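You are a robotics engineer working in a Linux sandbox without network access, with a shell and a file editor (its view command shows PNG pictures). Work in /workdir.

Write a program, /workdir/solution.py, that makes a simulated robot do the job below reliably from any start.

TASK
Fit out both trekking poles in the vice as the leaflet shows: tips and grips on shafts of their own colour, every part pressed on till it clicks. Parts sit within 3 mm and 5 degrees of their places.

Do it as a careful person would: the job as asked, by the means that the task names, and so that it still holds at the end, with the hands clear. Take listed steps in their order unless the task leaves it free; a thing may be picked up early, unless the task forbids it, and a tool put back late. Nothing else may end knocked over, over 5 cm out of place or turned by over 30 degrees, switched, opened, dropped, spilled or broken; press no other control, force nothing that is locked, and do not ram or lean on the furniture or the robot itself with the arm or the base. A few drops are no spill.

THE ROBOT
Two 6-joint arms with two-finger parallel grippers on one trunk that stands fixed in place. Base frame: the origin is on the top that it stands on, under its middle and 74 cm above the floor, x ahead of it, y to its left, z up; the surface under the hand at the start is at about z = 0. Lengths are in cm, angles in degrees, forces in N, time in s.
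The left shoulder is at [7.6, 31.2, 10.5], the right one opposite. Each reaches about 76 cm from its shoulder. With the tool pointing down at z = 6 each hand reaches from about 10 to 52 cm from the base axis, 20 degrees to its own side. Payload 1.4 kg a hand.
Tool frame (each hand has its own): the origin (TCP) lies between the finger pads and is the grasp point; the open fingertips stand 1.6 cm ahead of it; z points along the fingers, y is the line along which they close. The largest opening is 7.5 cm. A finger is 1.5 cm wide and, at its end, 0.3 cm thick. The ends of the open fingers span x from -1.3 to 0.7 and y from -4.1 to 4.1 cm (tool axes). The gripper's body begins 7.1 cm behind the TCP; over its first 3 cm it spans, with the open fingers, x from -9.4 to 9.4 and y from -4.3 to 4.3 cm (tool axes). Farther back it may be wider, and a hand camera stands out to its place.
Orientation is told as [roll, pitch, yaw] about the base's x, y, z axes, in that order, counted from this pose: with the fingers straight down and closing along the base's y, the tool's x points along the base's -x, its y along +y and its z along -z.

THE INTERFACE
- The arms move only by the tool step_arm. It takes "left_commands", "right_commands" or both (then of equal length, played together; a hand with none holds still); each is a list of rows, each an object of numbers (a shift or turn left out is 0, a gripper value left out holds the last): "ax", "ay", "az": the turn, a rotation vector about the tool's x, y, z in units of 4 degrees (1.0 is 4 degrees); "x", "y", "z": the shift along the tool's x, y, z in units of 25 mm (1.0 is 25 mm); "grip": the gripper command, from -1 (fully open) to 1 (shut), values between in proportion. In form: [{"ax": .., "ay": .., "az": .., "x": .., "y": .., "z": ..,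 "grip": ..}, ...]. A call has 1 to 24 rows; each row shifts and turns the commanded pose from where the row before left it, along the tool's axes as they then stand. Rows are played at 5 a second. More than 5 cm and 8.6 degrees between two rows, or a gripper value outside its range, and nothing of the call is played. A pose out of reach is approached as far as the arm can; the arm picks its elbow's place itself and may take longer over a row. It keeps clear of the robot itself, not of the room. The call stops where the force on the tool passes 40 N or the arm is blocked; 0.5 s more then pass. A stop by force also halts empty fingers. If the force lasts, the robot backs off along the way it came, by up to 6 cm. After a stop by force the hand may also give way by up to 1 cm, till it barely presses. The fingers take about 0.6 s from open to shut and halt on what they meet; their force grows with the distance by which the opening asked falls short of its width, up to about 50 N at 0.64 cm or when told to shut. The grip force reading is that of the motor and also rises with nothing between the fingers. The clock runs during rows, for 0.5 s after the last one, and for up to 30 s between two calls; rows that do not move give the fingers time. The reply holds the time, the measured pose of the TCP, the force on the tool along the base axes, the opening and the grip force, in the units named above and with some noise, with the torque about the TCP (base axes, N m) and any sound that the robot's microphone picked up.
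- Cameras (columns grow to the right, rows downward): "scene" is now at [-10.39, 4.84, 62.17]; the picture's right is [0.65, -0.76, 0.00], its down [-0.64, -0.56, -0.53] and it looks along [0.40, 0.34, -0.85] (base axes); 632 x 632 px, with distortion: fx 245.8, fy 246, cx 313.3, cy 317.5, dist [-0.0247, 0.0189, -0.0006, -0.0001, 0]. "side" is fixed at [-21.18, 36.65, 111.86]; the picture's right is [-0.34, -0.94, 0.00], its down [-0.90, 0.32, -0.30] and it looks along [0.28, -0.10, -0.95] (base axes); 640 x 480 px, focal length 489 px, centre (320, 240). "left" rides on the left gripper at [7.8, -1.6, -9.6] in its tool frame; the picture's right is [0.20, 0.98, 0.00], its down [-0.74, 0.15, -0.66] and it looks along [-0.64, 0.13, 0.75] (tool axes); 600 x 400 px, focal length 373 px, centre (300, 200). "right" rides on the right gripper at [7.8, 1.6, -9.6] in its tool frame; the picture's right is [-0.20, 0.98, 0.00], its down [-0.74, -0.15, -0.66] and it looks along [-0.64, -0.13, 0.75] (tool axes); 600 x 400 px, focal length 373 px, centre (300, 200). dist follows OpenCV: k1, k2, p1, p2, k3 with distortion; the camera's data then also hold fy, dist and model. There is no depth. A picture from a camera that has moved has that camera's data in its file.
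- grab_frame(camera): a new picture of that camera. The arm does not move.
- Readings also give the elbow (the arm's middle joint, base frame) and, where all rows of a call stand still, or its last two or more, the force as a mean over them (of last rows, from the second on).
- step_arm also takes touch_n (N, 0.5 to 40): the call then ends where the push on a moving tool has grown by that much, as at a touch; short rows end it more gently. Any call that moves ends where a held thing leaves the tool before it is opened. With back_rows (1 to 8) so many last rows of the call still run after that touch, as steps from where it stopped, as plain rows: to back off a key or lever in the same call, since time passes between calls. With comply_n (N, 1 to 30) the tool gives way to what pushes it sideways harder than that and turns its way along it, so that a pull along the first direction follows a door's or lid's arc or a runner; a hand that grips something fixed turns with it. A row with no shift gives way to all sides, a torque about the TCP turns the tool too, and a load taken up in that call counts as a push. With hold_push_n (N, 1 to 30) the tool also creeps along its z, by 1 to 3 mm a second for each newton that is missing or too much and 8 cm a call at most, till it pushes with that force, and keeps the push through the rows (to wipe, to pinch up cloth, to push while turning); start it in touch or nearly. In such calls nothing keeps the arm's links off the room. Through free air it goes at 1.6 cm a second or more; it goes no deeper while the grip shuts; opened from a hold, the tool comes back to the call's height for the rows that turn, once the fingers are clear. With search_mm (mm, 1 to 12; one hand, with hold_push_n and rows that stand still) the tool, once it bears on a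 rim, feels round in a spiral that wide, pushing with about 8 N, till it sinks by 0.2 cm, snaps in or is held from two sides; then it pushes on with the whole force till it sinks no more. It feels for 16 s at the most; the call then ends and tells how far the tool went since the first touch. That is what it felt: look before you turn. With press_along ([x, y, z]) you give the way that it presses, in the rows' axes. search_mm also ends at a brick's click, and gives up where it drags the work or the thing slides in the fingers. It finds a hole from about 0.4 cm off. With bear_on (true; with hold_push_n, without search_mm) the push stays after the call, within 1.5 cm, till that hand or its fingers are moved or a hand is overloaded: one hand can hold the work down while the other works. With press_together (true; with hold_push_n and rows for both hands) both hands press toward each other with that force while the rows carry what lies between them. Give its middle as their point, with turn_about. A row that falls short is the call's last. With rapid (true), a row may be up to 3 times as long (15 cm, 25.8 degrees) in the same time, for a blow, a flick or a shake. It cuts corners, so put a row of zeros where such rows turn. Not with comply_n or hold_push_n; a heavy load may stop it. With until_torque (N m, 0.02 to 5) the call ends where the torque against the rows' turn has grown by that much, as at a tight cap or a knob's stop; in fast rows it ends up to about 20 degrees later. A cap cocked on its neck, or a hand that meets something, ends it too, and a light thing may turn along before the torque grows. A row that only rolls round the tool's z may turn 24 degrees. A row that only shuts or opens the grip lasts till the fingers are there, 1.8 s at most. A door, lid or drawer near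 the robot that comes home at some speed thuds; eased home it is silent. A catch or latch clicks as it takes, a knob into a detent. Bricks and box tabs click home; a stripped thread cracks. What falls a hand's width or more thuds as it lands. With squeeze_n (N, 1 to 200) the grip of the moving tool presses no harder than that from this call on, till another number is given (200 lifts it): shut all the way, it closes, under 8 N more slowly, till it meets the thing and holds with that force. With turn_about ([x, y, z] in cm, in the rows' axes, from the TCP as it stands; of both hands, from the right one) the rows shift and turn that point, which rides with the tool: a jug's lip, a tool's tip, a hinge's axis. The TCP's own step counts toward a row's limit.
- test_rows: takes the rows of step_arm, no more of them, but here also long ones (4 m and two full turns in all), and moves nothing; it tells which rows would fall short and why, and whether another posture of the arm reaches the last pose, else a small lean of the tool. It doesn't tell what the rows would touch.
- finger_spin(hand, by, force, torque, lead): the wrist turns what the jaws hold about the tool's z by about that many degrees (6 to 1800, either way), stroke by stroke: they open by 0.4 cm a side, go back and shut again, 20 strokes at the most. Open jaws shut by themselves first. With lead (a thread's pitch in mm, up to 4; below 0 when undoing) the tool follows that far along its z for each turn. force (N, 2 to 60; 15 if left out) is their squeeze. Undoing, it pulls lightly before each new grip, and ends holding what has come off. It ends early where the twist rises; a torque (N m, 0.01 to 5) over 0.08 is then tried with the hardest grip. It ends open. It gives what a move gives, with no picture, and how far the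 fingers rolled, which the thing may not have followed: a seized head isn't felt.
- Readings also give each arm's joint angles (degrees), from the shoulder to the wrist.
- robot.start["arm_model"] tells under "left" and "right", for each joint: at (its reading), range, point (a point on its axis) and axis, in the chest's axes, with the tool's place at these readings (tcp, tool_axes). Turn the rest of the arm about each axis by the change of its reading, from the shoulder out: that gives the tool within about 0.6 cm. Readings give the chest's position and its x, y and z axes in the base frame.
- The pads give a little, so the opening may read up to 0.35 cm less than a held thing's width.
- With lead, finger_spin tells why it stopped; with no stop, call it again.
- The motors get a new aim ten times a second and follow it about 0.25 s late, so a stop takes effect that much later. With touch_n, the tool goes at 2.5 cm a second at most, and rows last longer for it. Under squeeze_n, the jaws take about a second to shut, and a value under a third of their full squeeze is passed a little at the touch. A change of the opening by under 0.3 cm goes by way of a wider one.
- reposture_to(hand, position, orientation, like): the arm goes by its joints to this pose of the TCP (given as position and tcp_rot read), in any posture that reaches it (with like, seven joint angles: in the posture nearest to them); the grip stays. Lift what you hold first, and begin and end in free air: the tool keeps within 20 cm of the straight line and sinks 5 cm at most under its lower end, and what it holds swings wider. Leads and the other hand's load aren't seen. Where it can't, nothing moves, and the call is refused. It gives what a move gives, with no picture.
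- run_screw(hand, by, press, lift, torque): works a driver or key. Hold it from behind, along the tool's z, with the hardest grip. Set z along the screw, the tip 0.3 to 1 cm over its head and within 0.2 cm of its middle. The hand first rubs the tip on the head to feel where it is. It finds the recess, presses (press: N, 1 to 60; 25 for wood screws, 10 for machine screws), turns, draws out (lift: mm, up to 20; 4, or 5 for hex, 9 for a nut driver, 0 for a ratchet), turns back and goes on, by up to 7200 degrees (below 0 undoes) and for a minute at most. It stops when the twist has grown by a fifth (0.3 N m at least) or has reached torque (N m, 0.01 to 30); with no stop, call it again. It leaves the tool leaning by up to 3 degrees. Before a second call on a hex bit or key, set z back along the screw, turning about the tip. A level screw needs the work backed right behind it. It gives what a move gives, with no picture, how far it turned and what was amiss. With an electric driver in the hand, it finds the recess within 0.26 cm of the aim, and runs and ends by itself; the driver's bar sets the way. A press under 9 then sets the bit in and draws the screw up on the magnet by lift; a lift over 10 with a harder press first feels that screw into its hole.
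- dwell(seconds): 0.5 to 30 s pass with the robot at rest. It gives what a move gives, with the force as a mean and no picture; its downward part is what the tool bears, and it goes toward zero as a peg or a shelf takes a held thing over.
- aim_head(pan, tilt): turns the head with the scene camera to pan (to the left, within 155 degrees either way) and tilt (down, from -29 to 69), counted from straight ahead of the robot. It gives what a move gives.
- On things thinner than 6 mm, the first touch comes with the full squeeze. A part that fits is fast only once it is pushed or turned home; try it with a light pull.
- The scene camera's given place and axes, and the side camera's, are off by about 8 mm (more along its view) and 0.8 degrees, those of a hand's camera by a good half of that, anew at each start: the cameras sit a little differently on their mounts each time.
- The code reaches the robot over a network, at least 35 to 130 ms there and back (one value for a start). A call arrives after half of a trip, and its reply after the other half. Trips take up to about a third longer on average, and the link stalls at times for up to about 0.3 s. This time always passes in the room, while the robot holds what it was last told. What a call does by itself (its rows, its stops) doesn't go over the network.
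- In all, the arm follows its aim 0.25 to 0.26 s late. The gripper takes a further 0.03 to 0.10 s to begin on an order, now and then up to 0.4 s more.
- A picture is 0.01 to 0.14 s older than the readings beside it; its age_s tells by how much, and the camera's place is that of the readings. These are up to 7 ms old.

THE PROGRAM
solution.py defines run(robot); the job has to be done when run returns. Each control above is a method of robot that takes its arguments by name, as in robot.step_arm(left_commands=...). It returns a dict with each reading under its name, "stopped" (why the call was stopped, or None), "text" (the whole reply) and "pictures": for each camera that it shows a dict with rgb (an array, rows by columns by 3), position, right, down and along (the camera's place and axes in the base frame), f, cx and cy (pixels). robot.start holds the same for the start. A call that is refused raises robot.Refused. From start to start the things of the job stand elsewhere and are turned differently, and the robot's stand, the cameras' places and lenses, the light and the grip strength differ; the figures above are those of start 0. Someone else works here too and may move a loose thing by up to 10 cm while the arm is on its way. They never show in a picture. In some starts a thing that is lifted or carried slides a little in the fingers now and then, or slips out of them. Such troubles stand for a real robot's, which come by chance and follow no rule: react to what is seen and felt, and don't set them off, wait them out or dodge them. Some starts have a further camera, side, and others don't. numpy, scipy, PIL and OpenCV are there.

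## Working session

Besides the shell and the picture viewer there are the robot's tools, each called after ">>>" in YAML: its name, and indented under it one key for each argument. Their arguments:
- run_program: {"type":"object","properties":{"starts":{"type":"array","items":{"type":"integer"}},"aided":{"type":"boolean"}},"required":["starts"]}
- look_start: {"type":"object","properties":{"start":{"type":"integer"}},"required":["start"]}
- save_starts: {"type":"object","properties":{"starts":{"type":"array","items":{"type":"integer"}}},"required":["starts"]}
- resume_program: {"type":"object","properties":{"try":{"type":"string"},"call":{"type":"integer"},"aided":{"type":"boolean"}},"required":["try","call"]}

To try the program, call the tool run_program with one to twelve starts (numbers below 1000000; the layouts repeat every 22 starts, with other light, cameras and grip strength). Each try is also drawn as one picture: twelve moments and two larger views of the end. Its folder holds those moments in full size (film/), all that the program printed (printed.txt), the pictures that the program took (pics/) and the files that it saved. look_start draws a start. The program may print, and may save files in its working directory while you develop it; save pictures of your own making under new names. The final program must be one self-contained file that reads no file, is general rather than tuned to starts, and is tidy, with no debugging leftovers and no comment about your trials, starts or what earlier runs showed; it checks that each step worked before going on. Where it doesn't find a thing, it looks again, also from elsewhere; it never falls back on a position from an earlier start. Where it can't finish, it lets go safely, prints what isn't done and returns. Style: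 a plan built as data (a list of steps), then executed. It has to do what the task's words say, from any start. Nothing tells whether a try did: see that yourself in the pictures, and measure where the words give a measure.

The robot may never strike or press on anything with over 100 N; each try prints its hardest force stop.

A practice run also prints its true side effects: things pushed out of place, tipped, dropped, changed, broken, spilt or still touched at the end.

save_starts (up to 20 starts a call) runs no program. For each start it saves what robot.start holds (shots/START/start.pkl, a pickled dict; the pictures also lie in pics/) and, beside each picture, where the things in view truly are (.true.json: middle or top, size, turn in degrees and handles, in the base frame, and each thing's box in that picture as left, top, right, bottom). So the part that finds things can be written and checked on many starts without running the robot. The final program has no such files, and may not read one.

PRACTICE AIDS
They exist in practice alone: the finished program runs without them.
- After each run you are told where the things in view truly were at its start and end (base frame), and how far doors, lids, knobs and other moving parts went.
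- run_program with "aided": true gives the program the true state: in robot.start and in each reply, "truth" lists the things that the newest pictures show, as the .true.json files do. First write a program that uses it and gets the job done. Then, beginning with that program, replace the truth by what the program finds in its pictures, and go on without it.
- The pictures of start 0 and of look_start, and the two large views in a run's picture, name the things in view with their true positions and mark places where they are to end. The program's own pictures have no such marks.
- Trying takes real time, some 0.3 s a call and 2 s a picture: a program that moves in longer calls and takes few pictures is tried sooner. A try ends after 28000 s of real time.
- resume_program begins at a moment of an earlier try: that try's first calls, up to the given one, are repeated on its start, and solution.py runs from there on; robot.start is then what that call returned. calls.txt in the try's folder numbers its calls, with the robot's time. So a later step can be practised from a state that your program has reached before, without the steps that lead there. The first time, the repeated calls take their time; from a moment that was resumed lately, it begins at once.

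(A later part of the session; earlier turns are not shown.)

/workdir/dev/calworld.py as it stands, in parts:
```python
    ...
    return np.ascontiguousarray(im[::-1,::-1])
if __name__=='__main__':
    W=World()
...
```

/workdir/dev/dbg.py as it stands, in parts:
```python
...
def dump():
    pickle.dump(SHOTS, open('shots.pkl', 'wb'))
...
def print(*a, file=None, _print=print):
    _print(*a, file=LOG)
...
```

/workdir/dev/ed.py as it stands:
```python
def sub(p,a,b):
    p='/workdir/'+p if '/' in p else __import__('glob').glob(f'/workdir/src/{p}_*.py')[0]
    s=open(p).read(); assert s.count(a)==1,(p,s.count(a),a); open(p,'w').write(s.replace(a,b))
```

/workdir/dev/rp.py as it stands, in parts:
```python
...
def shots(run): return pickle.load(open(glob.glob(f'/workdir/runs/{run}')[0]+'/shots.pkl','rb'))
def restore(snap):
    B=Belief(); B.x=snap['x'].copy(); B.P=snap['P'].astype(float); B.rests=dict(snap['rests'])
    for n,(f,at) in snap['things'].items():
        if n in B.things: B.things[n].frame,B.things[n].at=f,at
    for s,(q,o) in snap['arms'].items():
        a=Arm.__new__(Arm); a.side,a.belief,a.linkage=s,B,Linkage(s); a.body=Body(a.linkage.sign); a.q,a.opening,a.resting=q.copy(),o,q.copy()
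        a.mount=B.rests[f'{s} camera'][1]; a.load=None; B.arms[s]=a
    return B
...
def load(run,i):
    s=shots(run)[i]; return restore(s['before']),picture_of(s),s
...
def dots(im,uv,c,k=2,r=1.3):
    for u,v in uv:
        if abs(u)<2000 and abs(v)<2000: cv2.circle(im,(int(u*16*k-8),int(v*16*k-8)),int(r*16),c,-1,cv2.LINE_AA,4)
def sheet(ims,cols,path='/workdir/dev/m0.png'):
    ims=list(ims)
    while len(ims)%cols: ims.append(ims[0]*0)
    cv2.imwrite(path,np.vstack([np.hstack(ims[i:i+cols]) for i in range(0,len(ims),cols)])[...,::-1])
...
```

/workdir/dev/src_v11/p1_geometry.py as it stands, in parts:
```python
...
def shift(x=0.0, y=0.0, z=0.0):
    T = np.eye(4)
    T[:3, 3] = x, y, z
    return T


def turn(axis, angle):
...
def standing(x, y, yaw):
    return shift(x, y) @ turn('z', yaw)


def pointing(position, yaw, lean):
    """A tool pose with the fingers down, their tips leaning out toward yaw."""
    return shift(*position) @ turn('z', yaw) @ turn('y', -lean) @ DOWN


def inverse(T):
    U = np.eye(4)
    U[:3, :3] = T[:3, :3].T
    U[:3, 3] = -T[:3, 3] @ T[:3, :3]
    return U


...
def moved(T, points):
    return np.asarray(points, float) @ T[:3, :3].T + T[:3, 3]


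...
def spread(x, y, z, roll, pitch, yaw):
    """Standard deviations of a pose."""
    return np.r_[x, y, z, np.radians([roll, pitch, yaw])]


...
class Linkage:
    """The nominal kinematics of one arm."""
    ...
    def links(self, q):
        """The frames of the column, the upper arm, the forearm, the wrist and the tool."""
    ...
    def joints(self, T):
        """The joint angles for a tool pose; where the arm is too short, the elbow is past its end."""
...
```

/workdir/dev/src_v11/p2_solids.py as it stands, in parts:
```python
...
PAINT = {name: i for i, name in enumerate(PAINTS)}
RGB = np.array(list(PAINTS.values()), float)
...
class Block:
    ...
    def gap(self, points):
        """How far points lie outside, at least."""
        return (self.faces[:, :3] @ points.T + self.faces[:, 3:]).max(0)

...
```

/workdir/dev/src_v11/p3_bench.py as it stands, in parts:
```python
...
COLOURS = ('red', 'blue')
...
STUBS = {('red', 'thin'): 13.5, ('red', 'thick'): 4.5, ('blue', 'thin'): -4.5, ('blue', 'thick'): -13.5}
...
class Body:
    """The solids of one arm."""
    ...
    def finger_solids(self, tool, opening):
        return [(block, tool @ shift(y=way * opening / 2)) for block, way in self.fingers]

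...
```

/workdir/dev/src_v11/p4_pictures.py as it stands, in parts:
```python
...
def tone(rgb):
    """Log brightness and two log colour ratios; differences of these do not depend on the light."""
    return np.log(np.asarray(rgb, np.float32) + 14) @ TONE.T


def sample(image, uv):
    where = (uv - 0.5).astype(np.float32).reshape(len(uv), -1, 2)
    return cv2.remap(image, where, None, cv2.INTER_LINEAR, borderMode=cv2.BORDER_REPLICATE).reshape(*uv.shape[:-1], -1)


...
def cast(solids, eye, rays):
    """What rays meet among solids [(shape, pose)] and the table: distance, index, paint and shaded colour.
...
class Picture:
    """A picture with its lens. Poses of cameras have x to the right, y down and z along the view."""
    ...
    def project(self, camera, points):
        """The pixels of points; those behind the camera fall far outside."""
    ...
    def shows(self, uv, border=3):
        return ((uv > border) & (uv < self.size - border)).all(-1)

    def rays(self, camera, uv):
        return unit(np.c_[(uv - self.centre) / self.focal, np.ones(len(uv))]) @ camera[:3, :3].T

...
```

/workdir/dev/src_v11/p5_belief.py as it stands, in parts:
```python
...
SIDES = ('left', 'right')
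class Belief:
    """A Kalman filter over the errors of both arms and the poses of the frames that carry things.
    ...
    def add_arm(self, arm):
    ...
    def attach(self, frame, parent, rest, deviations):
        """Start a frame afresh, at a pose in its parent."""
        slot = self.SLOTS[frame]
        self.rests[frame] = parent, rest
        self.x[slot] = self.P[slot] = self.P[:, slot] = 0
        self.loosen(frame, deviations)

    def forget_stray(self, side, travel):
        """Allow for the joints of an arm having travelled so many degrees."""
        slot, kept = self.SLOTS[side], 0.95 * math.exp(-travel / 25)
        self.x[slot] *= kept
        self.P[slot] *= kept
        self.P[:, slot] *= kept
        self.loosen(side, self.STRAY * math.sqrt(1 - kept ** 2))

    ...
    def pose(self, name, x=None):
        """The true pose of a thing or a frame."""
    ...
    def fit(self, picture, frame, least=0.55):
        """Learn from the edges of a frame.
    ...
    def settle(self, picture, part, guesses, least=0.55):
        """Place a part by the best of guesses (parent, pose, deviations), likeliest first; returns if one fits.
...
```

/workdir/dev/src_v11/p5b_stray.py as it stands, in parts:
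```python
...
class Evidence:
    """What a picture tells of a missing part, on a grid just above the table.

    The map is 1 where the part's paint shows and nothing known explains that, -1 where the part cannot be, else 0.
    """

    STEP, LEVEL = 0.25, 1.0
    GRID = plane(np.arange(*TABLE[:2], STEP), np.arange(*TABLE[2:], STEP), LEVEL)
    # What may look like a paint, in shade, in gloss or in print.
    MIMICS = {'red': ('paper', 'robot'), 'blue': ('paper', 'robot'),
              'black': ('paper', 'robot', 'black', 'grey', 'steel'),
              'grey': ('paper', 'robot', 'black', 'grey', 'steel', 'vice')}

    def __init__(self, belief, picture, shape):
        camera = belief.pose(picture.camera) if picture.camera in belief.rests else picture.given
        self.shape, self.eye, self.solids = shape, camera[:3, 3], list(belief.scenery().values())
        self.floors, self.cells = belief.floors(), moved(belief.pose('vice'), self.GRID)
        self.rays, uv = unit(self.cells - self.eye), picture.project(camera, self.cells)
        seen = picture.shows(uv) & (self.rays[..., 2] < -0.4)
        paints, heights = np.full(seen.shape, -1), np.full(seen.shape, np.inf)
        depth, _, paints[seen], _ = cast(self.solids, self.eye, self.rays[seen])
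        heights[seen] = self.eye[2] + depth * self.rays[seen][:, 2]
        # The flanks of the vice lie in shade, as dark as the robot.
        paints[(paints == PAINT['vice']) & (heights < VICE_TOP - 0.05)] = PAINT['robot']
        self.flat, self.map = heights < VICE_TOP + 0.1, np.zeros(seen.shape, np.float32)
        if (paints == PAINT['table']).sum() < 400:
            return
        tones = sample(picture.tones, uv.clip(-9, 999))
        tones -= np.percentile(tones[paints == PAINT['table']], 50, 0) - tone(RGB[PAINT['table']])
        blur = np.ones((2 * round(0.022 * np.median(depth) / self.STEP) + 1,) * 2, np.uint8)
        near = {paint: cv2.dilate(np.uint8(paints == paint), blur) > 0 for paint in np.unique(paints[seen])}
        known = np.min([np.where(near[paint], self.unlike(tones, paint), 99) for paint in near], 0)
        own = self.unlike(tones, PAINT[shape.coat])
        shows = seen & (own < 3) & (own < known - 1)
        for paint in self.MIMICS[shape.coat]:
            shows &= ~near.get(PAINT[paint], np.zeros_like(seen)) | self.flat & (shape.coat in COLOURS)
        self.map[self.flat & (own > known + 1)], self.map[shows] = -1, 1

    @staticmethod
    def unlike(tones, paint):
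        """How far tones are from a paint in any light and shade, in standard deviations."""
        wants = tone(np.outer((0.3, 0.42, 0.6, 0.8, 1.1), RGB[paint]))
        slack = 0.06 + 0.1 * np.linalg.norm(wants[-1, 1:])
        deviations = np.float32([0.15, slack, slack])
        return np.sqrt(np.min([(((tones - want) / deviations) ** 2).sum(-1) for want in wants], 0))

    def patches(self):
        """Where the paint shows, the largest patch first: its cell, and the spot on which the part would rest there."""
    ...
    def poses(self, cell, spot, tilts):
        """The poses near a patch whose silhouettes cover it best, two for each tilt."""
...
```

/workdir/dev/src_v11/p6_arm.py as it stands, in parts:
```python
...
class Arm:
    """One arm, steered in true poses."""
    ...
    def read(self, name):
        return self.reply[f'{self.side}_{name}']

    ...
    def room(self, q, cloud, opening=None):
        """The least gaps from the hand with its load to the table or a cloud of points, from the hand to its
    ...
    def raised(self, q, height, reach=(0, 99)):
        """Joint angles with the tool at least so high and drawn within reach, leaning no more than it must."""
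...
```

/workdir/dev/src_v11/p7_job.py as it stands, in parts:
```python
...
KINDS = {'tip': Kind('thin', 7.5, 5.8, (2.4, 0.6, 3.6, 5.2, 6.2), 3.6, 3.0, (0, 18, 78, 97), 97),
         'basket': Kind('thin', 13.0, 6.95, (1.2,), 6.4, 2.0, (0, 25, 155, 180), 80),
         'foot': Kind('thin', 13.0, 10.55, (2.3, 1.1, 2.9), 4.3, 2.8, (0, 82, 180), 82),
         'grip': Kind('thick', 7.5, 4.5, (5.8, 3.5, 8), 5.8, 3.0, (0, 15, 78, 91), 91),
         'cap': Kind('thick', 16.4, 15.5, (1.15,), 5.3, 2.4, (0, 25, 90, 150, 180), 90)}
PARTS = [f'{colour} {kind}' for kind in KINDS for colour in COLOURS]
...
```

View /workdir/dev/m0.png

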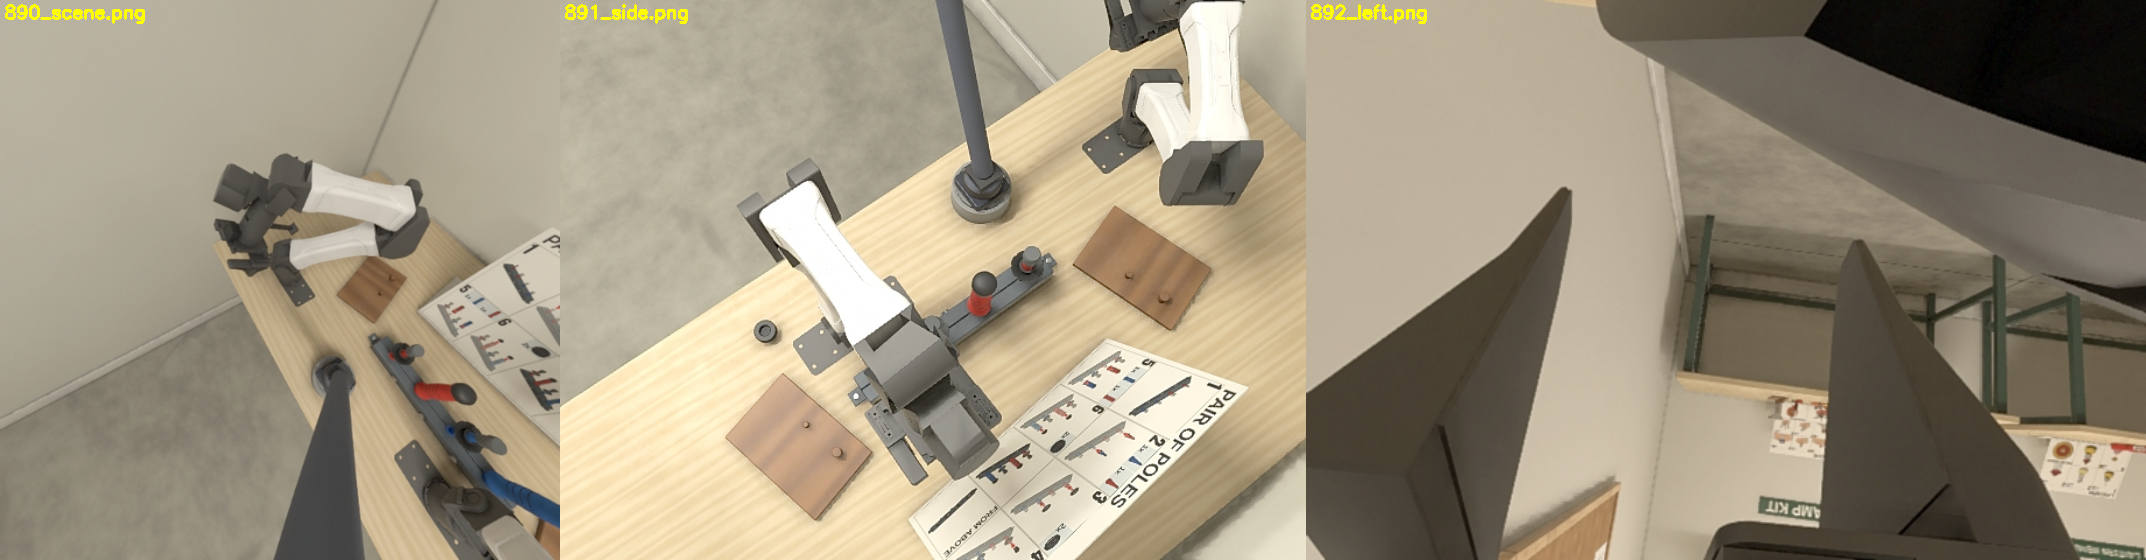

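```bash
cd /workdir && cat dev/ld.py; cat src/p5_belief.py
```

```text
import glob,pickle,sys,time,os
for f in sorted(glob.glob('/workdir/src/p*.py')): exec(compile(open(f).read(),f,'exec'))
np.set_printoptions(precision=2,suppress=True,linewidth=200)
def reading_of(r,h):
    a=r[h+'_tcp_rot']; return shift(*r[h+'_position'])@turn('z',a[2])@turn('y',a[1])@turn('x',a[0])@DOWN


# ---------------------------------------------------------------- what is known, and how well

SIDES = ('left', 'right')


class Belief:
    """A Kalman filter over the errors of both arms and the poses of the frames that carry things.

    The frames 'left' and 'right' are the tools; 'part' carries the part in work.
    """

    SLOTS = {name: slice(6 * i, 6 * i + 6)
             for i, name in enumerate((*SIDES, 'left camera', 'right camera', 'vice', *COLOURS, 'leaflet', 'part'))}
    ERRORS = {'left': slice(54, 68), 'right': slice(68, 82)}
    # A tool strays this much from its arm's model, and strays anew as the joints travel.
    STRAY = spread(0.06, 0.06, 0.06, 0.2, 0.2, 0.2)

    def __init__(self):
        self.things, self.random, self.clicked = bench(), np.random.default_rng(0), False
        self.x, self.P, self.rests, self.arms = np.zeros(82), np.zeros((82, 82)), {}, {}

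    def add_arm(self, arm):
        self.arms[arm.side], slot = arm, self.ERRORS[arm.side]
        mean = np.array([0, 0.4, 0, 2, 0, 0, 0.05, 0.05, 0.7, 0, -1, 0, 0, 0])
        deviations = np.array([0.4, 0.6, 0.6, 2.3, 1.4, 2.8, 0.1, 0.1, 0.6, 0.5, 0.6, 0.7, 0.7, 0.5])
        # The readings are trimmed to be about right at the arm's home, which ties the shift to the other errors.
        home = lambda errors: arm.linkage.bent(Linkage.HOME, errors)[:3, 3]
        tie = np.eye(14)
        tie[11:, :11] = np.transpose([home(np.zeros(14)) - home(step) for step in np.eye(14)[:11]])
        self.x[slot], self.P[slot, slot] = tie @ mean, tie @ np.diag(deviations ** 2) @ tie.T
        self.loosen(arm.side, self.STRAY)
        self.attach(f'{arm.side} camera', arm.side, arm.mount, spread(0.45, 0.35, 0.5, 0.4, 0.4, 0.4))

    def loosen(self, frame, deviations):
        slot = self.SLOTS[frame]
        self.P[slot, slot] += np.diag(np.square(deviations))

    def attach(self, frame, parent, rest, deviations):
        """Start a frame afresh, at a pose in its parent."""
        slot = self.SLOTS[frame]
        self.rests[frame] = parent, rest
        self.x[slot] = self.P[slot] = self.P[:, slot] = 0
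        self.loosen(frame, deviations)

    def forget_stray(self, side, travel):
        """Allow for the joints of an arm having travelled so many degrees."""
        slot, kept = self.SLOTS[side], 0.95 * math.exp(-travel / 25)
        self.x[slot] *= kept
        self.P[slot] *= kept
        self.P[:, slot] *= kept
        self.loosen(side, self.STRAY * math.sqrt(1 - kept ** 2))

    def tool(self, side, q, x):
        """The true pose of a tool when the joints read q."""
        return nudge(self.arms[side].linkage.bent(q, x[self.ERRORS[side]]), x[self.SLOTS[side]])

    def links(self, side, q):
        """The true poses of an arm's links when its joints read q."""
        linkage, tool = self.arms[side].linkage, self.tool(side, q, self.x)
        column, upper, fore, wrist, _ = linkage.links(linkage.joints(tool))
        return {'base': shift(), 'column': column, 'upper': upper, 'fore': fore, 'wrist': wrist, 'tool': tool}

    def place(self, frame, x):
        """The pose of a frame in its parent."""
        return nudge(self.rests[frame][1], x[self.SLOTS[frame]])

    def pose(self, name, x=None):
        """The true pose of a thing or a frame."""
        x = self.x if x is None else x
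        if name in self.things:
            return self.pose(self.things[name].frame, x) @ self.things[name].at
        if name in self.rests:
            return self.pose(self.rests[name][0], x) @ self.place(name, x)
        return self.tool(name, self.arms[name].q, x) if name in SIDES else shift()

    def joints_for(self, side, tool):
        """What the joints read when the tool is truly there; None if it cannot get there."""
        linkage, errors = self.arms[side].linkage, self.x[self.ERRORS[side]]
        true = linkage.joints(inverse(linkage.stand(errors)) @ nudge(tool, -self.x[self.SLOTS[side]]))
        q = true - linkage.play(true - linkage.play(true, errors), errors)
        return q if linkage.leeway(q) > 0.5 else None

    def solids(self):
        """All things whose place is known, by name, as (shape, pose)."""
        frames = {name: self.pose(name) for name in ('base', *self.rests)}
        return {name: (thing.shape, frames[thing.frame] @ thing.at)
                for name, thing in self.things.items() if thing.frame in frames}

    def floors(self):
        """What a loose part may lie on, beside the table."""
        return [solid for name, solid in self.solids().items() if name.endswith(('board', 'bar'))]

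    def scenery(self):
        """The things and the arms, by name."""
        return self.solids() | {f'{side} {i}': solid for side, arm in self.arms.items()
                                for i, solid in enumerate(arm.solids(arm.q))}

    def in_view(self, picture, name):
        """Whether nearly all of a thing is within the bounds of a picture."""
        points = moved(self.pose(name), self.things[name].shape.cloud)
        return picture.shows(picture.project(self.pose(picture.camera), points)).mean() > 0.7

    def edges(self, picture, frame):
        """The edges that a frame should show, and how their pixels move with it. A tool shows those of its fingers."""
        solids, camera = self.scenery(), self.pose(picture.camera)
        names = [name for name, thing in self.things.items() if thing.frame == frame]
        names += [f'{frame} {i}' for i in (0, 1, 3, 4) if frame in SIDES]
        e = picture.outline(camera, list(solids.values()), [list(solids).index(name) for name in names])
        e['name'] = np.array(list(solids))[e['who']]
        e['flow'] = picture.flow(camera, e['point'])
        return e

    def sway(self, picture, frame):
        """How a frame shifts and turns about the camera with each number of the state."""
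        seen = lambda x: inverse(self.pose(picture.camera, x)) @ self.pose(frame, x)
        camera, back = self.pose(picture.camera), inverse(seen(self.x))
        steps = [camera @ seen(self.x + 1e-4 * step) @ back for step in np.eye(len(self.x))]
        return np.transpose([between(camera, step) for step in steps]) / 1e-4

    def search(self, picture, e, sway, trust):
        """Move the state to where the edges fit best, by sampling what is uncertain about them."""
        values, vectors = np.linalg.eigh(self.P)
        root = vectors * np.sqrt(np.maximum(values, 0)) * trust
        e = keep(e, self.random.permutation(len(e['uv']))[:200])
        _, sizes, ways = np.linalg.svd(e['flow'].reshape(-1, 6) @ sway @ root, full_matrices=False)
        sizes = sizes[:6] / math.sqrt(len(e['uv']))
        if sizes[0] < 2.5:
            return
        root = root @ ways[:6].T
        pixels = e['flow'].reshape(-1, 6) @ sway @ root
        mean, cov, count = np.zeros(6), np.eye(6), int(np.clip(np.prod(1 + sizes / 4) * 12, 500, 20000))
        for blur in (5, 4, 3, 2.5, 1.5):
            tries = self.random.multivariate_normal(mean, cov, count)
            score = picture.agreement(e, e['uv'] + (tries @ pixels.T).reshape(count, -1, 2), blur)
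            best = tries[np.argsort(0.004 * (tries ** 2).sum(1) - score)[:30]]
            mean, cov, count = best.mean(0), np.cov(best.T) * 1.6, max(500, count // 4)
        self.x = self.x + root @ best[:10].mean(0)

    def fit(self, picture, frame, least=0.55):
        """Learn from the edges of a frame.

        Returns the share of them that matches, for each thing in plain view; nothing if they do not fit.
        """
        before, sway = self.x, self.sway(picture, frame)
        for stage, reach in enumerate((None, None, 6, 4, 3, 2)):
            e = self.edges(picture, frame)
            if len(e['uv']) < 25:
                break
            if reach is None:
                self.search(picture, e, sway, 0.3 ** stage)
                continue
            offset, match = picture.locate(e, reach)
            J = np.einsum('ni,nij->nj', e['normal'], e['flow']) @ sway
            weight = match / (1 + (2 * offset / reach) ** 2) ** 2 / 4
            told = J.T @ (J * weight[:, None])
            P = self.P @ np.linalg.inv(np.eye(len(told)) + told @ self.P)
            self.x = before + P @ (J.T @ (weight * offset) + told @ (self.x - before))
        else:
            good = (match > 0.3) & (np.abs(offset) < 1.8)
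            if good.mean() >= least:
                self.P = (P + P.T) / 2
                things = {name: good[e['name'] == name] for name in set(e['name'])}
                return {name: edges.mean() for name, edges in things.items() if len(edges) >= 20}
        self.x = before
        return {}

    def settle(self, picture, part, guesses, least=0.55):
        """Place a part by the best of guesses (parent, pose, deviations), likeliest first; returns if one fits.

        Of a part that lies loose, the shading helps to tell which way up it is.
        """
        thing = self.things[part]
        states = [(-9, self.x, self.P, self.rests, thing.frame, thing.at)]
        for rank, guess in enumerate(guesses):
            self.x, self.P, self.rests = (item.copy() for item in states[0][1:4])
            self.attach('part', *guess)
            thing.frame, thing.at = 'part', shift()
            share, solids = self.fit(picture, 'part', least).get(part), self.scenery()
            if share:
                shading = picture.shading(self.pose(picture.camera), list(solids.values()), list(solids).index(part))
                score = share + 0.6 * shading * (guess[0] not in SIDES) - 0.03 * min(rank, 4)
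                states.append((score, self.x, self.P, self.rests, thing.frame, thing.at))
        _, self.x, self.P, self.rests, thing.frame, thing.at = max(states, key=lambda state: state[0])
        return len(states) > 1
```

```bash
cd /workdir && cat > dev/t_stop.py <<'E'
exec(open('/workdir/dev/rp.py').read())
import json
run='034_start106'
B=restore(shots(run)[-1]['before']); B.x[:]=0
arm=B.arms['left']; arm.opening=7.5
def given(n):
    d=json.load(open(f'/workdir/runs/035_start226/pics/{n}.json')); T=np.eye(4); T[:3,:3]=np.c_[d['right'],d['down'],d['along']]; T[:3,3]=d['position']; return T
far=np.array([[100.,100,100]])
q=arm.linkage.joints(given('885_left')@inverse(arm.mount)); print('view',q,arm.room(q,far),arm.linkage.links(q)[-1][:3,3])
up=arm.raised(q,arm.linkage.links(q)[-1][2,3]+3); print('raised',up)
for s in np.linspace(q,up,7): print(s,arm.room(s,far))
qs=np.array([-133.1,-61.6,138.2,78.9,111.1,30.6]); print('stop',arm.room(qs,far))
for n in '709 715 720 737 761 766 849 853 858 1060 1102 1110 1115 1135 1156 1183 1219 1237'.split():
    q=arm.linkage.joints(given(n+'_left')@inverse(arm.mount)); print(n,q,arm.room(q,far)[1].round(1))
E
OMP_NUM_THREADS=1 python3 dev/t_stop.py
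```

```text
view [-143.26  -60.08  139.65   77.27  108.13   27.25] [  5.     0.22 108.33   5.  ] [-2.28 32.12 10.55]
raised [-130.25  -66.35  134.7    82.06  116.36   38.02]
[-143.26  -60.08  139.65   77.27  108.13   27.25] [  5.     0.22 108.33   5.  ]
[-141.09  -61.13  138.83   78.07  109.5    29.05] [  5.     0.37 109.51   5.  ]
[-138.92  -62.17  138.     78.87  110.87   30.84] [  5.     0.51 110.53   5.  ]
[-136.75  -63.22  137.18   79.67  112.24   32.64] [  5.     0.62 111.39   5.  ]
[-134.59  -64.26  136.35   80.46  113.62   34.43] [  5.     0.72 112.08   5.  ]
[-132.42  -65.31  135.53   81.26  114.99   36.23] [  5.     0.81 112.61   5.  ]
[-130.25  -66.35  134.7    82.06  116.36   38.02] [  5.     0.9  112.97   5.  ]
stop [  5.     0.43 112.46   5.  ]
709 [145.83 -21.77 131.97  80.49  89.8    3.66] 1.2
715 [-12.18 -19.48 110.5   82.93  91.25  -1.26] 5.0
720 [-27.8  -16.27 129.75  79.17  90.1   -0.36] 1.8
737 [-137.65  -38.88  119.14   83.23   99.74   18.91] 3.8
761 [-99.01 -48.48 123.5   83.27 109.83  30.93] 3.4
766 [-139.4   -23.12  133.33   81.28   89.81    9.12] 1.1
849 [-75.93 -47.44 135.89  77.31 101.48  26.48] 1.2
853 [-49.03 -42.27 121.63  84.2   95.24   5.29] 3.0
858 [111.81 -19.48 130.15  80.08  89.52   3.88] 1.5
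1060 [146.04 -18.8  130.07  79.49  89.96   4.58] 1.6
1102 [-143.3   -45.08  139.98   68.93   99.92   17.9 ] 0.0
1110 [-82.4  -47.72 135.91  78.18 101.48  26.25] 1.3
1115 [-18.58  -3.9  124.15  84.65  89.68  -0.9 ] 2.3
1135 [-146.23  -31.04  135.13   78.77   91.88   11.59] 1.1
1156 [ 95.23 -27.81 115.26  75.06  88.74  -8.88] 5.0
1183 [ 42.3  -15.03 128.05  79.13  90.36  -5.57] 2.0
1219 [-95.84 -48.41 136.38  77.81 101.91  25.56] 1.1
1237 [113.61 -19.22 130.62  79.9   89.77   4.2 ] 1.5
```

```bash
cd /workdir && cat > dev/t_gap.py <<'E'
exec(open('/workdir/dev/rp.py').read())
far=np.array([[100.,100,100]])
for d in sorted(glob.glob('/workdir/runs/03[234]_*')):
    run=d.split('/')[-1]
    if not os.path.exists(d+'/shots.pkl'): continue
    S=pickle.load(open(d+'/shots.pkl','rb')); out=[]
    for i,s in enumerate(S):
        side=s['camera'].split()[0]
        if side not in SIDES: continue
        B=restore(s['before']); a=B.arms[side]
        links=B.links(side,a.q); hand=a.body.finger_solids(shift(),a.opening)+[(b,shift()) for b in a.body.hand]
        g={n:min(b.gap(moved(inverse(links['tool']@T)@links[n],own)).min() for b,T in hand) for n,own in a.body.own.items()}
        n=min(g,key=g.get); out.append((round(float(g[n]),1),i,n,'lost' in s))
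    print(run,sorted(out)[:3],'upper',[o[0] for o in sorted(out) if o[2]=='upper'][:1])
E
OMP_NUM_THREADS=1 python3 dev/t_gap.py
```

```text
032_start111 [(2.9, 93, 'column', False), (3.0, 18, 'upper', False), (3.0, 19, 'upper', False)] upper [3.0]
032_start114 [(2.0, 91, 'base', False), (2.1, 36, 'upper', False), (2.3, 34, 'upper', False)] upper [2.1]
032_start115 [(1.5, 91, 'upper', False), (2.2, 54, 'upper', False), (2.3, 90, 'upper', False)] upper [1.5]
032_start84 [(2.3, 90, 'column', False), (2.4, 94, 'column', False), (2.5, 89, 'column', False)] upper [2.6]
032_start85 [(2.2, 99, 'base', False), (2.4, 98, 'base', False), (2.5, 14, 'upper', False)] upper [2.5]
032_start86 [(1.9, 64, 'upper', False), (1.9, 65, 'upper', False), (1.9, 66, 'upper', False)] upper [1.9]
032_start87 [(2.1, 67, 'column', False), (2.2, 66, 'column', False), (2.2, 105, 'base', False)] upper [2.6]
032_start88 [(2.2, 13, 'upper', False), (2.3, 64, 'upper', False), (2.3, 65, 'upper', False)] upper [2.2]
032_start89 [(3.0, 18, 'upper', False), (3.0, 19, 'upper', False), (3.0, 28, 'upper', False)] upper [3.0]
032_start90 [(2.1, 87, 'upper', False), (2.3, 102, 'base', False), (2.3, 103, 'base', False)] upper [2.1]
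033_start100 [(2.1, 33, 'upper', False), (2.4, 12, 'upper', False), (2.5, 13, 'upper', False)] upper [2.1]
033_start101 [(2.6, 13, 'upper', False), (2.6, 33, 'upper', False), (2.7, 55, 'upper', False)] upper [2.6]
033_start102 [(2.0, 122, 'upper', False), (2.0, 123, 'upper', False), (2.0, 124, 'upper', False)] upper [2.0]
033_start91 [(2.2, 96, 'column', False), (2.4, 24, 'base', False), (2.4, 95, 'column', False)] upper [2.5]
033_start92 [(2.1, 35, 'upper', False), (2.3, 72, 'column', False), (2.4, 71, 'column', False)] upper [2.1]
033_start93 [(1.9, 96, 'base', False), (2.3, 46, 'upper', False), (2.4, 95, 'base', False)] upper [2.3]
033_start94 [(2.3, 98, 'column', False), (2.7, 27, 'upper', False), (2.8, 52, 'upper', False)] upper [2.7]
033_start95 [(1.9, 94, 'upper', False), (2.6, 53, 'upper', False), (2.6, 107, 'base', False)] upper [1.9]
033_start96 [(2.0, 75, 'upper', False), (2.5, 13, 'upper', False), (2.5, 14, 'upper', False)] upper [2.0]
033_start97 [(2.3, 32, 'upper', False), (2.4, 14, 'upper', False), (2.5, 31, 'upper', False)] upper [2.3]
033_start98 [(1.8, 77, 'upper', False), (2.1, 13, 'column', False), (2.2, 11, 'column', False)] upper [1.8]
033_start99 [(2.1, 111, 'base', False), (2.2, 110, 'base', False), (2.3, 109, 'base', False)] upper [2.5]
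034_start100 [(2.3, 12, 'upper', False), (2.3, 33, 'upper', False), (2.4, 13, 'upper', False)] upper [2.3]
034_start103 [(2.0, 78, 'column', False), (2.1, 79, 'column', False), (2.5, 120, 'base', False)] upper [2.9]
034_start104 [(2.0, 77, 'column', False), (2.3, 45, 'upper', False), (2.3, 76, 'column', False)] upper [2.3]
034_start105 [(2.0, 92, 'upper', False), (2.7, 91, 'upper', False), (2.9, 18, 'upper', False)] upper [2.0]
034_start106 [(1.8, 90, 'upper', False), (2.5, 70, 'upper', False), (2.5, 71, 'upper', False)] upper [1.8]
034_start107 [(2.1, 89, 'base', False), (2.3, 53, 'upper', False), (2.3, 54, 'upper', False)] upper [2.3]
034_start108 [(2.1, 71, 'upper', False), (2.1, 72, 'upper', False), (2.1, 73, 'upper', False)] upper [2.1]
034_start109 [(2.0, 77, 'column', False), (2.0, 78, 'column', False), (2.0, 79, 'column', False)] upper [2.8]
034_start121 [(2.0, 83, 'upper', False), (2.3, 37, 'upper', False), (2.5, 12, 'upper', False)] upper [2.0]
034_start122 [(2.5, 37, 'upper', False), (2.6, 12, 'upper', False), (2.6, 88, 'upper', False)] upper [2.5]
034_start123 [(2.1, 84, 'upper', False), (2.4, 55, 'upper', False), (2.4, 56, 'upper', False)] upper [2.1]
034_start124 [(1.5, 64, 'upper', False), (1.5, 65, 'upper', False), (1.5, 66, 'upper', False)] upper [1.5]
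```

```bash
cd /workdir && cat > dev/t_226.py <<'E'
exec(open('/workdir/dev/rp.py').read())
import json
D='/workdir/runs/035_start226/pics/'
def pic(n):
    d=json.load(open(D+n+'.json')); side=n.split('_')[1]
    return Picture({'pictures':{side:dict(d,rgb=cv2.imread(D+n+'.png')[...,::-1].copy())}},side)
def setup():
    B=Belief()
    for s in SIDES:
        a=Arm.__new__(Arm); a.side,a.belief,a.linkage=s,B,Linkage(s); a.body=Body(a.linkage.sign); a.load=None
        a.mount=restore(shots('034_start106')[-1]['before']).arms[s].mount
        a.q=a.linkage.joints(standing(*a.linkage.base[:2],42*a.linkage.sign)@pointing((29,0,22),0,15)); a.resting=a.q; a.opening=7.5; B.add_arm(a)
    B.attach('vice','base',standing(16,-17,0),spread(.1,.1,0,0,0,.3))
    B.attach('red','base',standing(25.8,14.2,18),spread(.1,.1,0,0,0,.5)); B.attach('blue','base',standing(16.9,-47.5,14),spread(.1,.1,0,0,0,.5))
    B.attach('leaflet','base',standing(43.3,-18.3,5),spread(3,3,0,0,0,1))
    for p in PARTS:
        c,k=p.split(); B.things[p].frame,B.things[p].at='vice',shift(0,STUBS[c,KINDS[k].stub],KINDS[k].seat)
    B.things['blue cap'].frame='lost'
    return B
def at(B,n):
    p=pic(n); a=B.arms[n.split('_')[1]]; q=a.linkage.joints(p.given@inverse(a.mount)); B.forget_stray(a.side,np.abs(q-a.q).max()); a.q=q; return p
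if __name__=='__main__':
    B=setup(); shape=B.things['blue cap'].shape
    for n in '505 513 534 542 538 546 591 927 1008 1048 1248'.split():
        p=at(B,n+'_right'); print(n,[bool(B.fit(p,f)) for f in ('vice','blue','red','leaflet')], n!='534' and n!='505' and bool(B.fit(p,'right')))
    print(B.pose('leaflet')[:3,3]); pickle.dump((B.x,B.P),open('/tmp/b226.pkl','wb'))
    ims=[]
    for n in '538 551 616 620 903 920 1252 1255'.split():
        p=at(B,n+'_right'); [B.fit(p,f) for f in ('vice','blue')]
        E=Evidence(B,p,shape); P=E.patches(); print(n,[s for _,s in P])
        G=[('base',pose,spread(0.3,0.3,0.2,5,5,5)) for c,s in P if np.linalg.norm(s-(-1,-42,0))<6 for pose in E.poses(c,s,KINDS['cap'].rests)]
        x,PP,rests=B.x.copy(),B.P.copy(),dict(B.rests)
        ok=B.settle(p,'blue cap',G,0.65); print('   ',len(G),ok,ok and B.pose('blue cap')[:3,2:].T)
        B.x,B.P,B.rests=x,PP,rests; B.things['blue cap'].frame='lost'
        im=cv2.imread(D+n+'_right.png')[...,::-1].copy(); uv=p.project(B.pose(p.camera),E.cells)
        dots(im,uv[E.map>0],(0,255,0),1,.8); dots(im,uv[E.map<0][::3],(255,0,0),1,.5); ims.append(cv2.resize(im[::-1,::-1],(450,300)))
    sheet(ims,4)
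E
OMP_NUM_THREADS=1 python3 dev/t_226.py
```

```text
505 [True, False, True, True] False
513 [False, True, False, False] False
534 [False, True, False, False] False
542 [False, True, False, False] True
538 [True, True, False, False] True
546 [False, False, False, True] True
591 [True, False, False, False] True
927 [True, True, False, False] True
1008 [True, False, False, True] True
1048 [True, True, False, False] True
1248 [False, True, False, False] True
[ 43.54 -18.26   0.  ]
538 []
    0 False False
551 []
    0 False False
616 []
    0 False False
620 []
    0 False False
903 [array([ -1.74, -42.47,   0.  ])]
    0 False False
920 []
    0 False False
1252 [array([ -0.49, -42.22,   0.  ])]
    8 True [[  0.21   0.38  -0.9 ]
 [ -1.15 -42.48   2.18]]
1255 [array([ -0.74, -42.47,   0.  ])]
    8 True [[ -0.04  -0.07  -1.  ]
 [ -1.   -42.17   2.04]]
```

View /workdir/dev/m0.png

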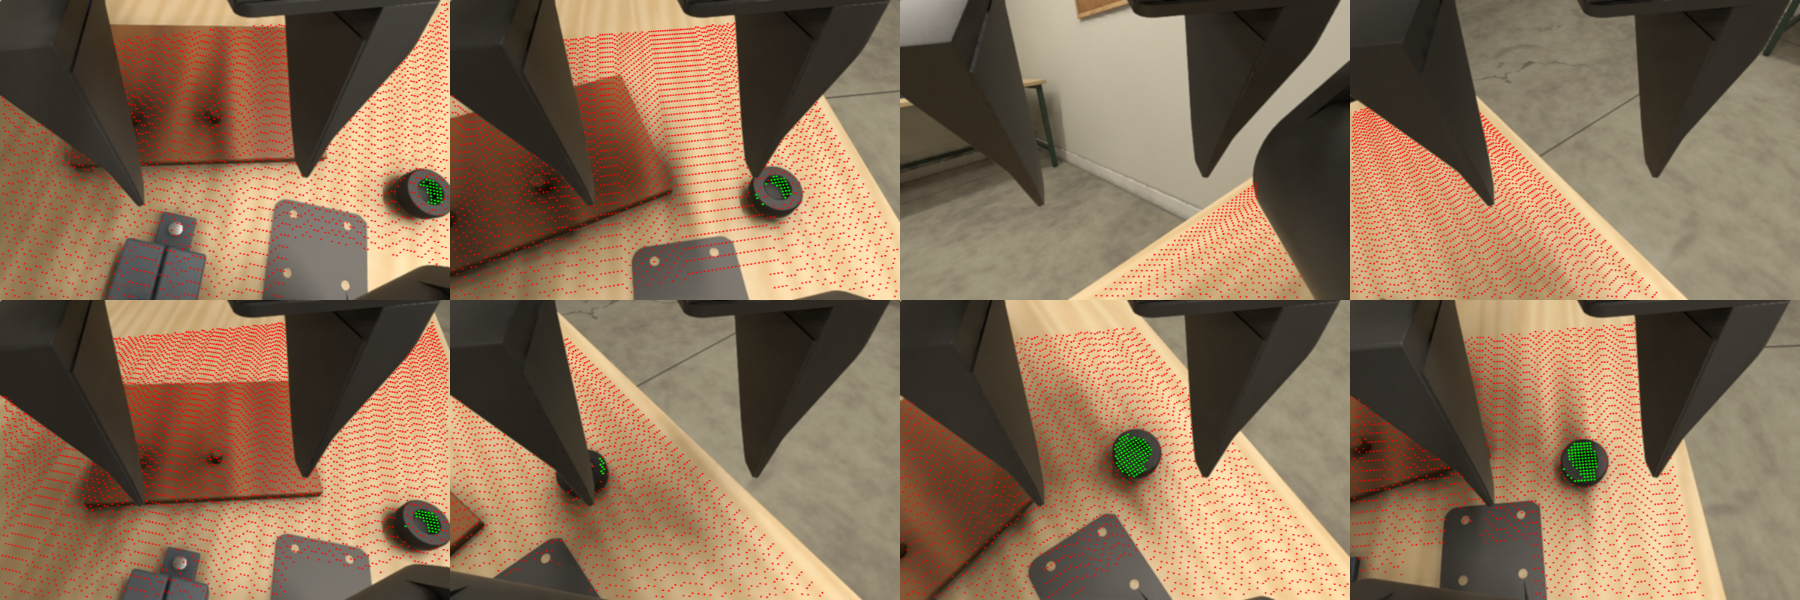

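```bash
cd /workdir && grep -n -B1 -A8 "^RGB\|^PAINT\|^def tone" src/p*.py | cut -c1-170; cat > dev/t_226b.py <<'E'
__name__='x'
exec(open('/workdir/dev/t_226.py').read())
B=setup(); B.x,B.P=pickle.load(open('/tmp/b226.pkl','rb')); shape=B.things['blue cap'].shape
for k in ('black','table','grey','robot','steel','board','vice'):
    if k in PAINT: print(k,tone(np.outer((0.3,1.1),RGB[PAINT[k]])).round(2).tolist())
for n in '538 551 903 1252'.split():
    p=at(B,n+'_right'); [B.fit(p,f) for f in ('vice','blue')]
    E=Evidence(B,p,shape); cam=B.pose(p.camera); uv=p.project(cam,E.cells)
    on=(cast([(shape,shift(-1,-42.2,2)@turn('y',180))],E.eye,E.rays.reshape(-1,3))[1]>=0).reshape(E.map.shape)&p.shows(uv)
    tones=sample(p.tones,uv.clip(-9,999)); tab=E.flat&~on&(E.map<0)
    tones-=np.percentile(tones[tab],50,0)-tone(RGB[PAINT['table']])
    print(n,on.sum()/16,np.percentile(tones[on],(10,30,50,70,90),0).T.round(2).tolist())
    print('  own',np.percentile(E.unlike(tones[on],PAINT['black']),(10,30,50,70,90)),'table',np.percentile(E.unlike(tones[on],PAINT['table']),(10,30,50,70,90)))
E
OMP_NUM_THREADS=1 python3 dev/t_226b.py; python3 - <<'E'
import glob,pickle,os,collections
for d in sorted(glob.glob('/workdir/runs/0[23]*')):
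    if os.path.exists(d+'/shots.pkl') and os.path.exists(d+'/log.txt'):
        n=open(d+'/log.txt').read().count(' evidence')
        if n: print(d.split('/')[-1],n,end='; ')
E
```

```text
src/p2_solids.py-5-# The colours of things beside that of the table; the paper outshines the rest, as it faces the light.
src/p2_solids.py:6:PAINTS = {'table': (228, 196, 146), 'board': (138, 93, 60), 'vice': (107, 113, 117), 'paper': (300, 281, 250),
src/p2_solids.py-7-          'red': (200, 42, 30), 'blue': (42, 82, 145), 'steel': (225, 212, 190), 'black': (42, 40, 37),
src/p2_solids.py-8-          'grey': (92, 90, 84), 'robot': (80, 71, 60), 'hollow': (20, 19, 17)}
src/p2_solids.py:9:PAINT = {name: i for i, name in enumerate(PAINTS)}
src/p2_solids.py:10:RGB = np.array(list(PAINTS.values()), float)
src/p2_solids.py-11-
src/p2_solids.py-12-
src/p2_solids.py-13-class Turned:
src/p2_solids.py-14-    """A solid of revolution about z, from knots (radius, height[, paint of the band that follows])."""
src/p2_solids.py-15-
src/p2_solids.py-16-    def __init__(self, paint, *knots):
src/p2_solids.py-17-        self.knots = np.array([k[:2] for k in knots], float)
src/p2_solids.py-18-        self.coat, self.paint = paint, np.array([PAINT[k[2] if len(k) > 2 else paint] for k in knots[:-1]])
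--
src/p4_pictures.py-9-
src/p4_pictures.py:10:def tone(rgb):
src/p4_pictures.py-11-    """Log brightness and two log colour ratios; differences of these do not depend on the light."""
src/p4_pictures.py-12-    return np.log(np.asarray(rgb, np.float32) + 14) @ TONE.T
src/p4_pictures.py-13-
src/p4_pictures.py-14-
src/p4_pictures.py-15-def sample(image, uv):
src/p4_pictures.py-16-    where = (uv - 0.5).astype(np.float32).reshape(len(uv), -1, 2)
src/p4_pictures.py-17-    return cv2.remap(image, where, None, cv2.INTER_LINEAR, borderMode=cv2.BORDER_REPLICATE).reshape(*uv.shape[:-1], -1)
src/p4_pictures.py-18-
black [[2.930000066757202, 0.03999999910593033, -0.009999999776482582], [3.6500000953674316, 0.07000000029802322, -0.009999999776482582]]
table [[3.8299999237060547, 0.25, -0.03999999910593033], [4.849999904632568, 0.30000001192092896, -0.05000000074505806]]
grey [[3.3299999237060547, 0.03999999910593033, -0.009999999776482582], [4.239999771118164, 0.05999999865889549, -0.019999999552965164]]
robot [[3.200000047683716, 0.11999999731779099, -0.009999999776482582], [4.059999942779541, 0.17000000178813934, -0.019999999552965164]]
steel [[3.9000000953674316, 0.10000000149011612, -0.019999999552965164], [4.949999809265137, 0.10999999940395355, -0.019999999552965164]]
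board [[3.359999895095825, 0.38999998569488525, 0.0], [4.269999980926514, 0.5199999809265137, -0.009999999776482582]]
vice [[3.4800000190734863, -0.03999999910593033, -0.009999999776482582], [4.429999828338623, -0.05999999865889549, -0.009999999776482582]]
538 12.875 [[3.72, 3.92, 4.35, 4.6, 4.63], [0.04, 0.04, 0.06, 0.17, 0.22], [-0.05, -0.03, -0.02, -0.02, -0.02]]
  own [1.95 2.57 4.69 6.34 6.57] table [0.61 1.75 2.63 2.78 2.85]
551 12.625 [[3.41, 3.67, 4.09, 4.2, 4.25], [0.06, 0.07, 0.08, 0.15, 0.22], [-0.04, -0.02, -0.02, -0.01, -0.01]]
  own [1.26 2.41 3.21 3.73 4.01] table [1.53 2.2  2.39 2.49 2.92]
903 13.1875 [[3.44, 3.61, 4.07, 4.26, 4.3], [0.05, 0.05, 0.07, 0.16, 0.23], [-0.04, -0.03, -0.02, -0.01, -0.01]]
  own [1.25 2.29 3.01 4.11 4.36] table [1.38 2.23 2.51 2.63 2.99]
1252 11.8125 [[3.44, 3.67, 3.76, 3.89, 4.09], [0.06, 0.07, 0.08, 0.13, 0.22], [-0.04, -0.03, -0.02, -0.01, -0.01]]
  own [0.51 0.81 1.42 2.48 3.15] table [1.21 1.96 2.14 2.28 2.97]
020_start14 2; 021_start26 1; 021_start28 2; 022_start34 1; 023_start45 46; 023_start58 48; 026_start61 18; 026_start62 3; 029_start72 2; 029_start73 2; 029_start76 3; 030_start76 1; 030_start77 1; 030_start80 2; 030_start81 4; 030_start82 1; 032_start114 1; 032_start88 4; 032_start89 3; 033_start102 5; 034_start100 2; 034_start103 1; 034_start106 2; 034_start109 2; 034_start123 2; 
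```

```bash
cd /workdir && python3 - <<'E'
exec(open('dev/ed.py').read())
sub('p5b','''    # What may look like a paint, in shade, in gloss or in print.
''','''    # How a paint may look, and what else may look so, in shade, in gloss or in print.
    LOOKS = {'red': ('red',), 'blue': ('blue',), 'black': ('black', 'grey'), 'grey': ('grey',)}
''')
sub('p5b','''        own = self.unlike(tones, PAINT[shape.coat])
        shows = seen & (own < 3) & (own < known - 1)
        for paint in self.MIMICS[shape.coat]:
            shows &= ~near.get(PAINT[paint], np.zeros_like(seen)) | self.flat & (shape.coat in COLOURS)
        self.map[self.flat & (own > known + 1)], self.map[shows] = -1, 1
''','''        owns = {look: self.unlike(tones, PAINT[look]) for look in self.LOOKS[shape.coat]}
        self.map[self.flat & (np.min([*owns.values()], 0) > known + 1)] = -1
        for look, own in owns.items():
            shows = seen & (own < 3) & (own < known - 1)
            for paint in self.MIMICS[look]:
                shows &= ~near.get(PAINT[paint], np.zeros_like(seen)) | self.flat & (look in COLOURS)
            self.map[shows] = 1
''')
E
grep -n "Turned('" src/p3_bench.py | cut -c1-110; OMP_NUM_THREADS=1 python3 dev/t_226.py | tail -16
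cat > dev/t_ev3.py <<'E'
exec(open('/workdir/dev/rp.py').read())
import collections
tot=collections.Counter(); new=dict(Evidence.LOOKS); old=dict(new,black=('black',))
for d in sorted(glob.glob('/workdir/runs/03[34]_*'))[::2]:
    run=d.split('/')[-1]; S=shots(run); row=collections.Counter()
    for i in range(8,len(S),5):
        B,pic,s=load(run,i); 
        if 'frames' not in s or any(t.frame in ('lost','missing') for t in B.things.values()): continue
        if i+1<len(S): B.x=S[i+1]['before']['x'].copy() if S[i+1]['before']['rests'].keys()==s['before']['rests'].keys() and all(np.allclose(S[i+1]['before']['rests'][k][1],s['before']['rests'][k][1]) for k in s['before']['rests']) else B.x
        for nm,L in (('old',old),('new',new)):
            Evidence.LOOKS=L; row[nm]+=len(Evidence(B,pic,B.things['red cap'].shape).patches())
        row['grey']+=len(Evidence(B,pic,B.things['red foot'].shape).patches()); row['pics']+=1
    print(run,dict(row)); tot+=row; shots.cache_clear()
print(tot)
E
OMP_NUM_THREADS=1 timeout 500 python3 dev/t_ev3.py
```

```text
26:        'basket': Turned('black', (0.82, 0), (1.25, 0), (1.25, 0.2), (2.51, 0.84), (2.52, 1.22), (1.25, 0.7
28:        'foot': Turned('grey', (0, 2, 'hollow'), (0.55, 2, 'hollow'), (0.55, 0), (0.92, 0), (1.11, 2.19), (
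32:        'cap': Turned('black', (0, 1.1, 'hollow'), (0.85, 1.1, 'hollow'), (0.85, 0), (1.65, 0), (1.77, 0.24
53:    neck = Turned('robot', (0, 0), (4.8, 0), (4.8, 5), (3, 7.5), (3, 10.6), (0, 10.6))
54:    mast = Turned('robot', (0, 0), (2.2, 0), (2.2, 40), (0, 40))
88:        self.column = Turned('robot', (0, 0), (4.1, 0), (4.1, 14), (0, 14))
 [ -0.94 -42.13   1.97]]
616 []
    0 False False
620 []
    0 False False
903 [array([ -1.24, -42.22,   0.  ])]
    8 True [[ -0.04  -0.04  -1.  ]
 [ -0.99 -42.17   1.94]]
920 []
    0 False False
1252 [array([ -0.99, -42.22,   0.  ])]
    8 True [[  0.21   0.38  -0.9 ]
 [ -1.15 -42.48   2.19]]
1255 [array([ -0.99, -42.22,   0.  ])]
    8 True [[ -0.04  -0.07  -1.  ]
 [ -1.   -42.17   2.03]]
033_start100 {'old': 0, 'new': 0, 'grey': 0, 'pics': 19}
033_start102 {'old': 0, 'new': 0, 'grey': 0, 'pics': 29}
033_start92 {'old': 0, 'new': 0, 'grey': 0, 'pics': 22}
033_start94 {'old': 0, 'new': 0, 'grey': 0, 'pics': 23}
033_start96 {'old': 0, 'new': 0, 'grey': 0, 'pics': 20}
033_start98 {'old': 0, 'new': 1, 'grey': 1, 'pics': 19}
034_start100 {'old': 1, 'new': 1, 'grey': 1, 'pics': 21}
034_start104 {'old': 0, 'new': 2, 'grey': 2, 'pics': 19}
034_start106 {'old': 0, 'new': 0, 'grey': 0, 'pics': 22}
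034_start108 {'old': 0, 'new': 1, 'grey': 1, 'pics': 21}
034_start121 {'old': 0, 'new': 2, 'grey': 2, 'pics': 22}
034_start123 {'old': 1, 'new': 3, 'grey': 3, 'pics': 20}
Counter({'pics': 257, 'new': 10, 'grey': 10, 'old': 2})
```

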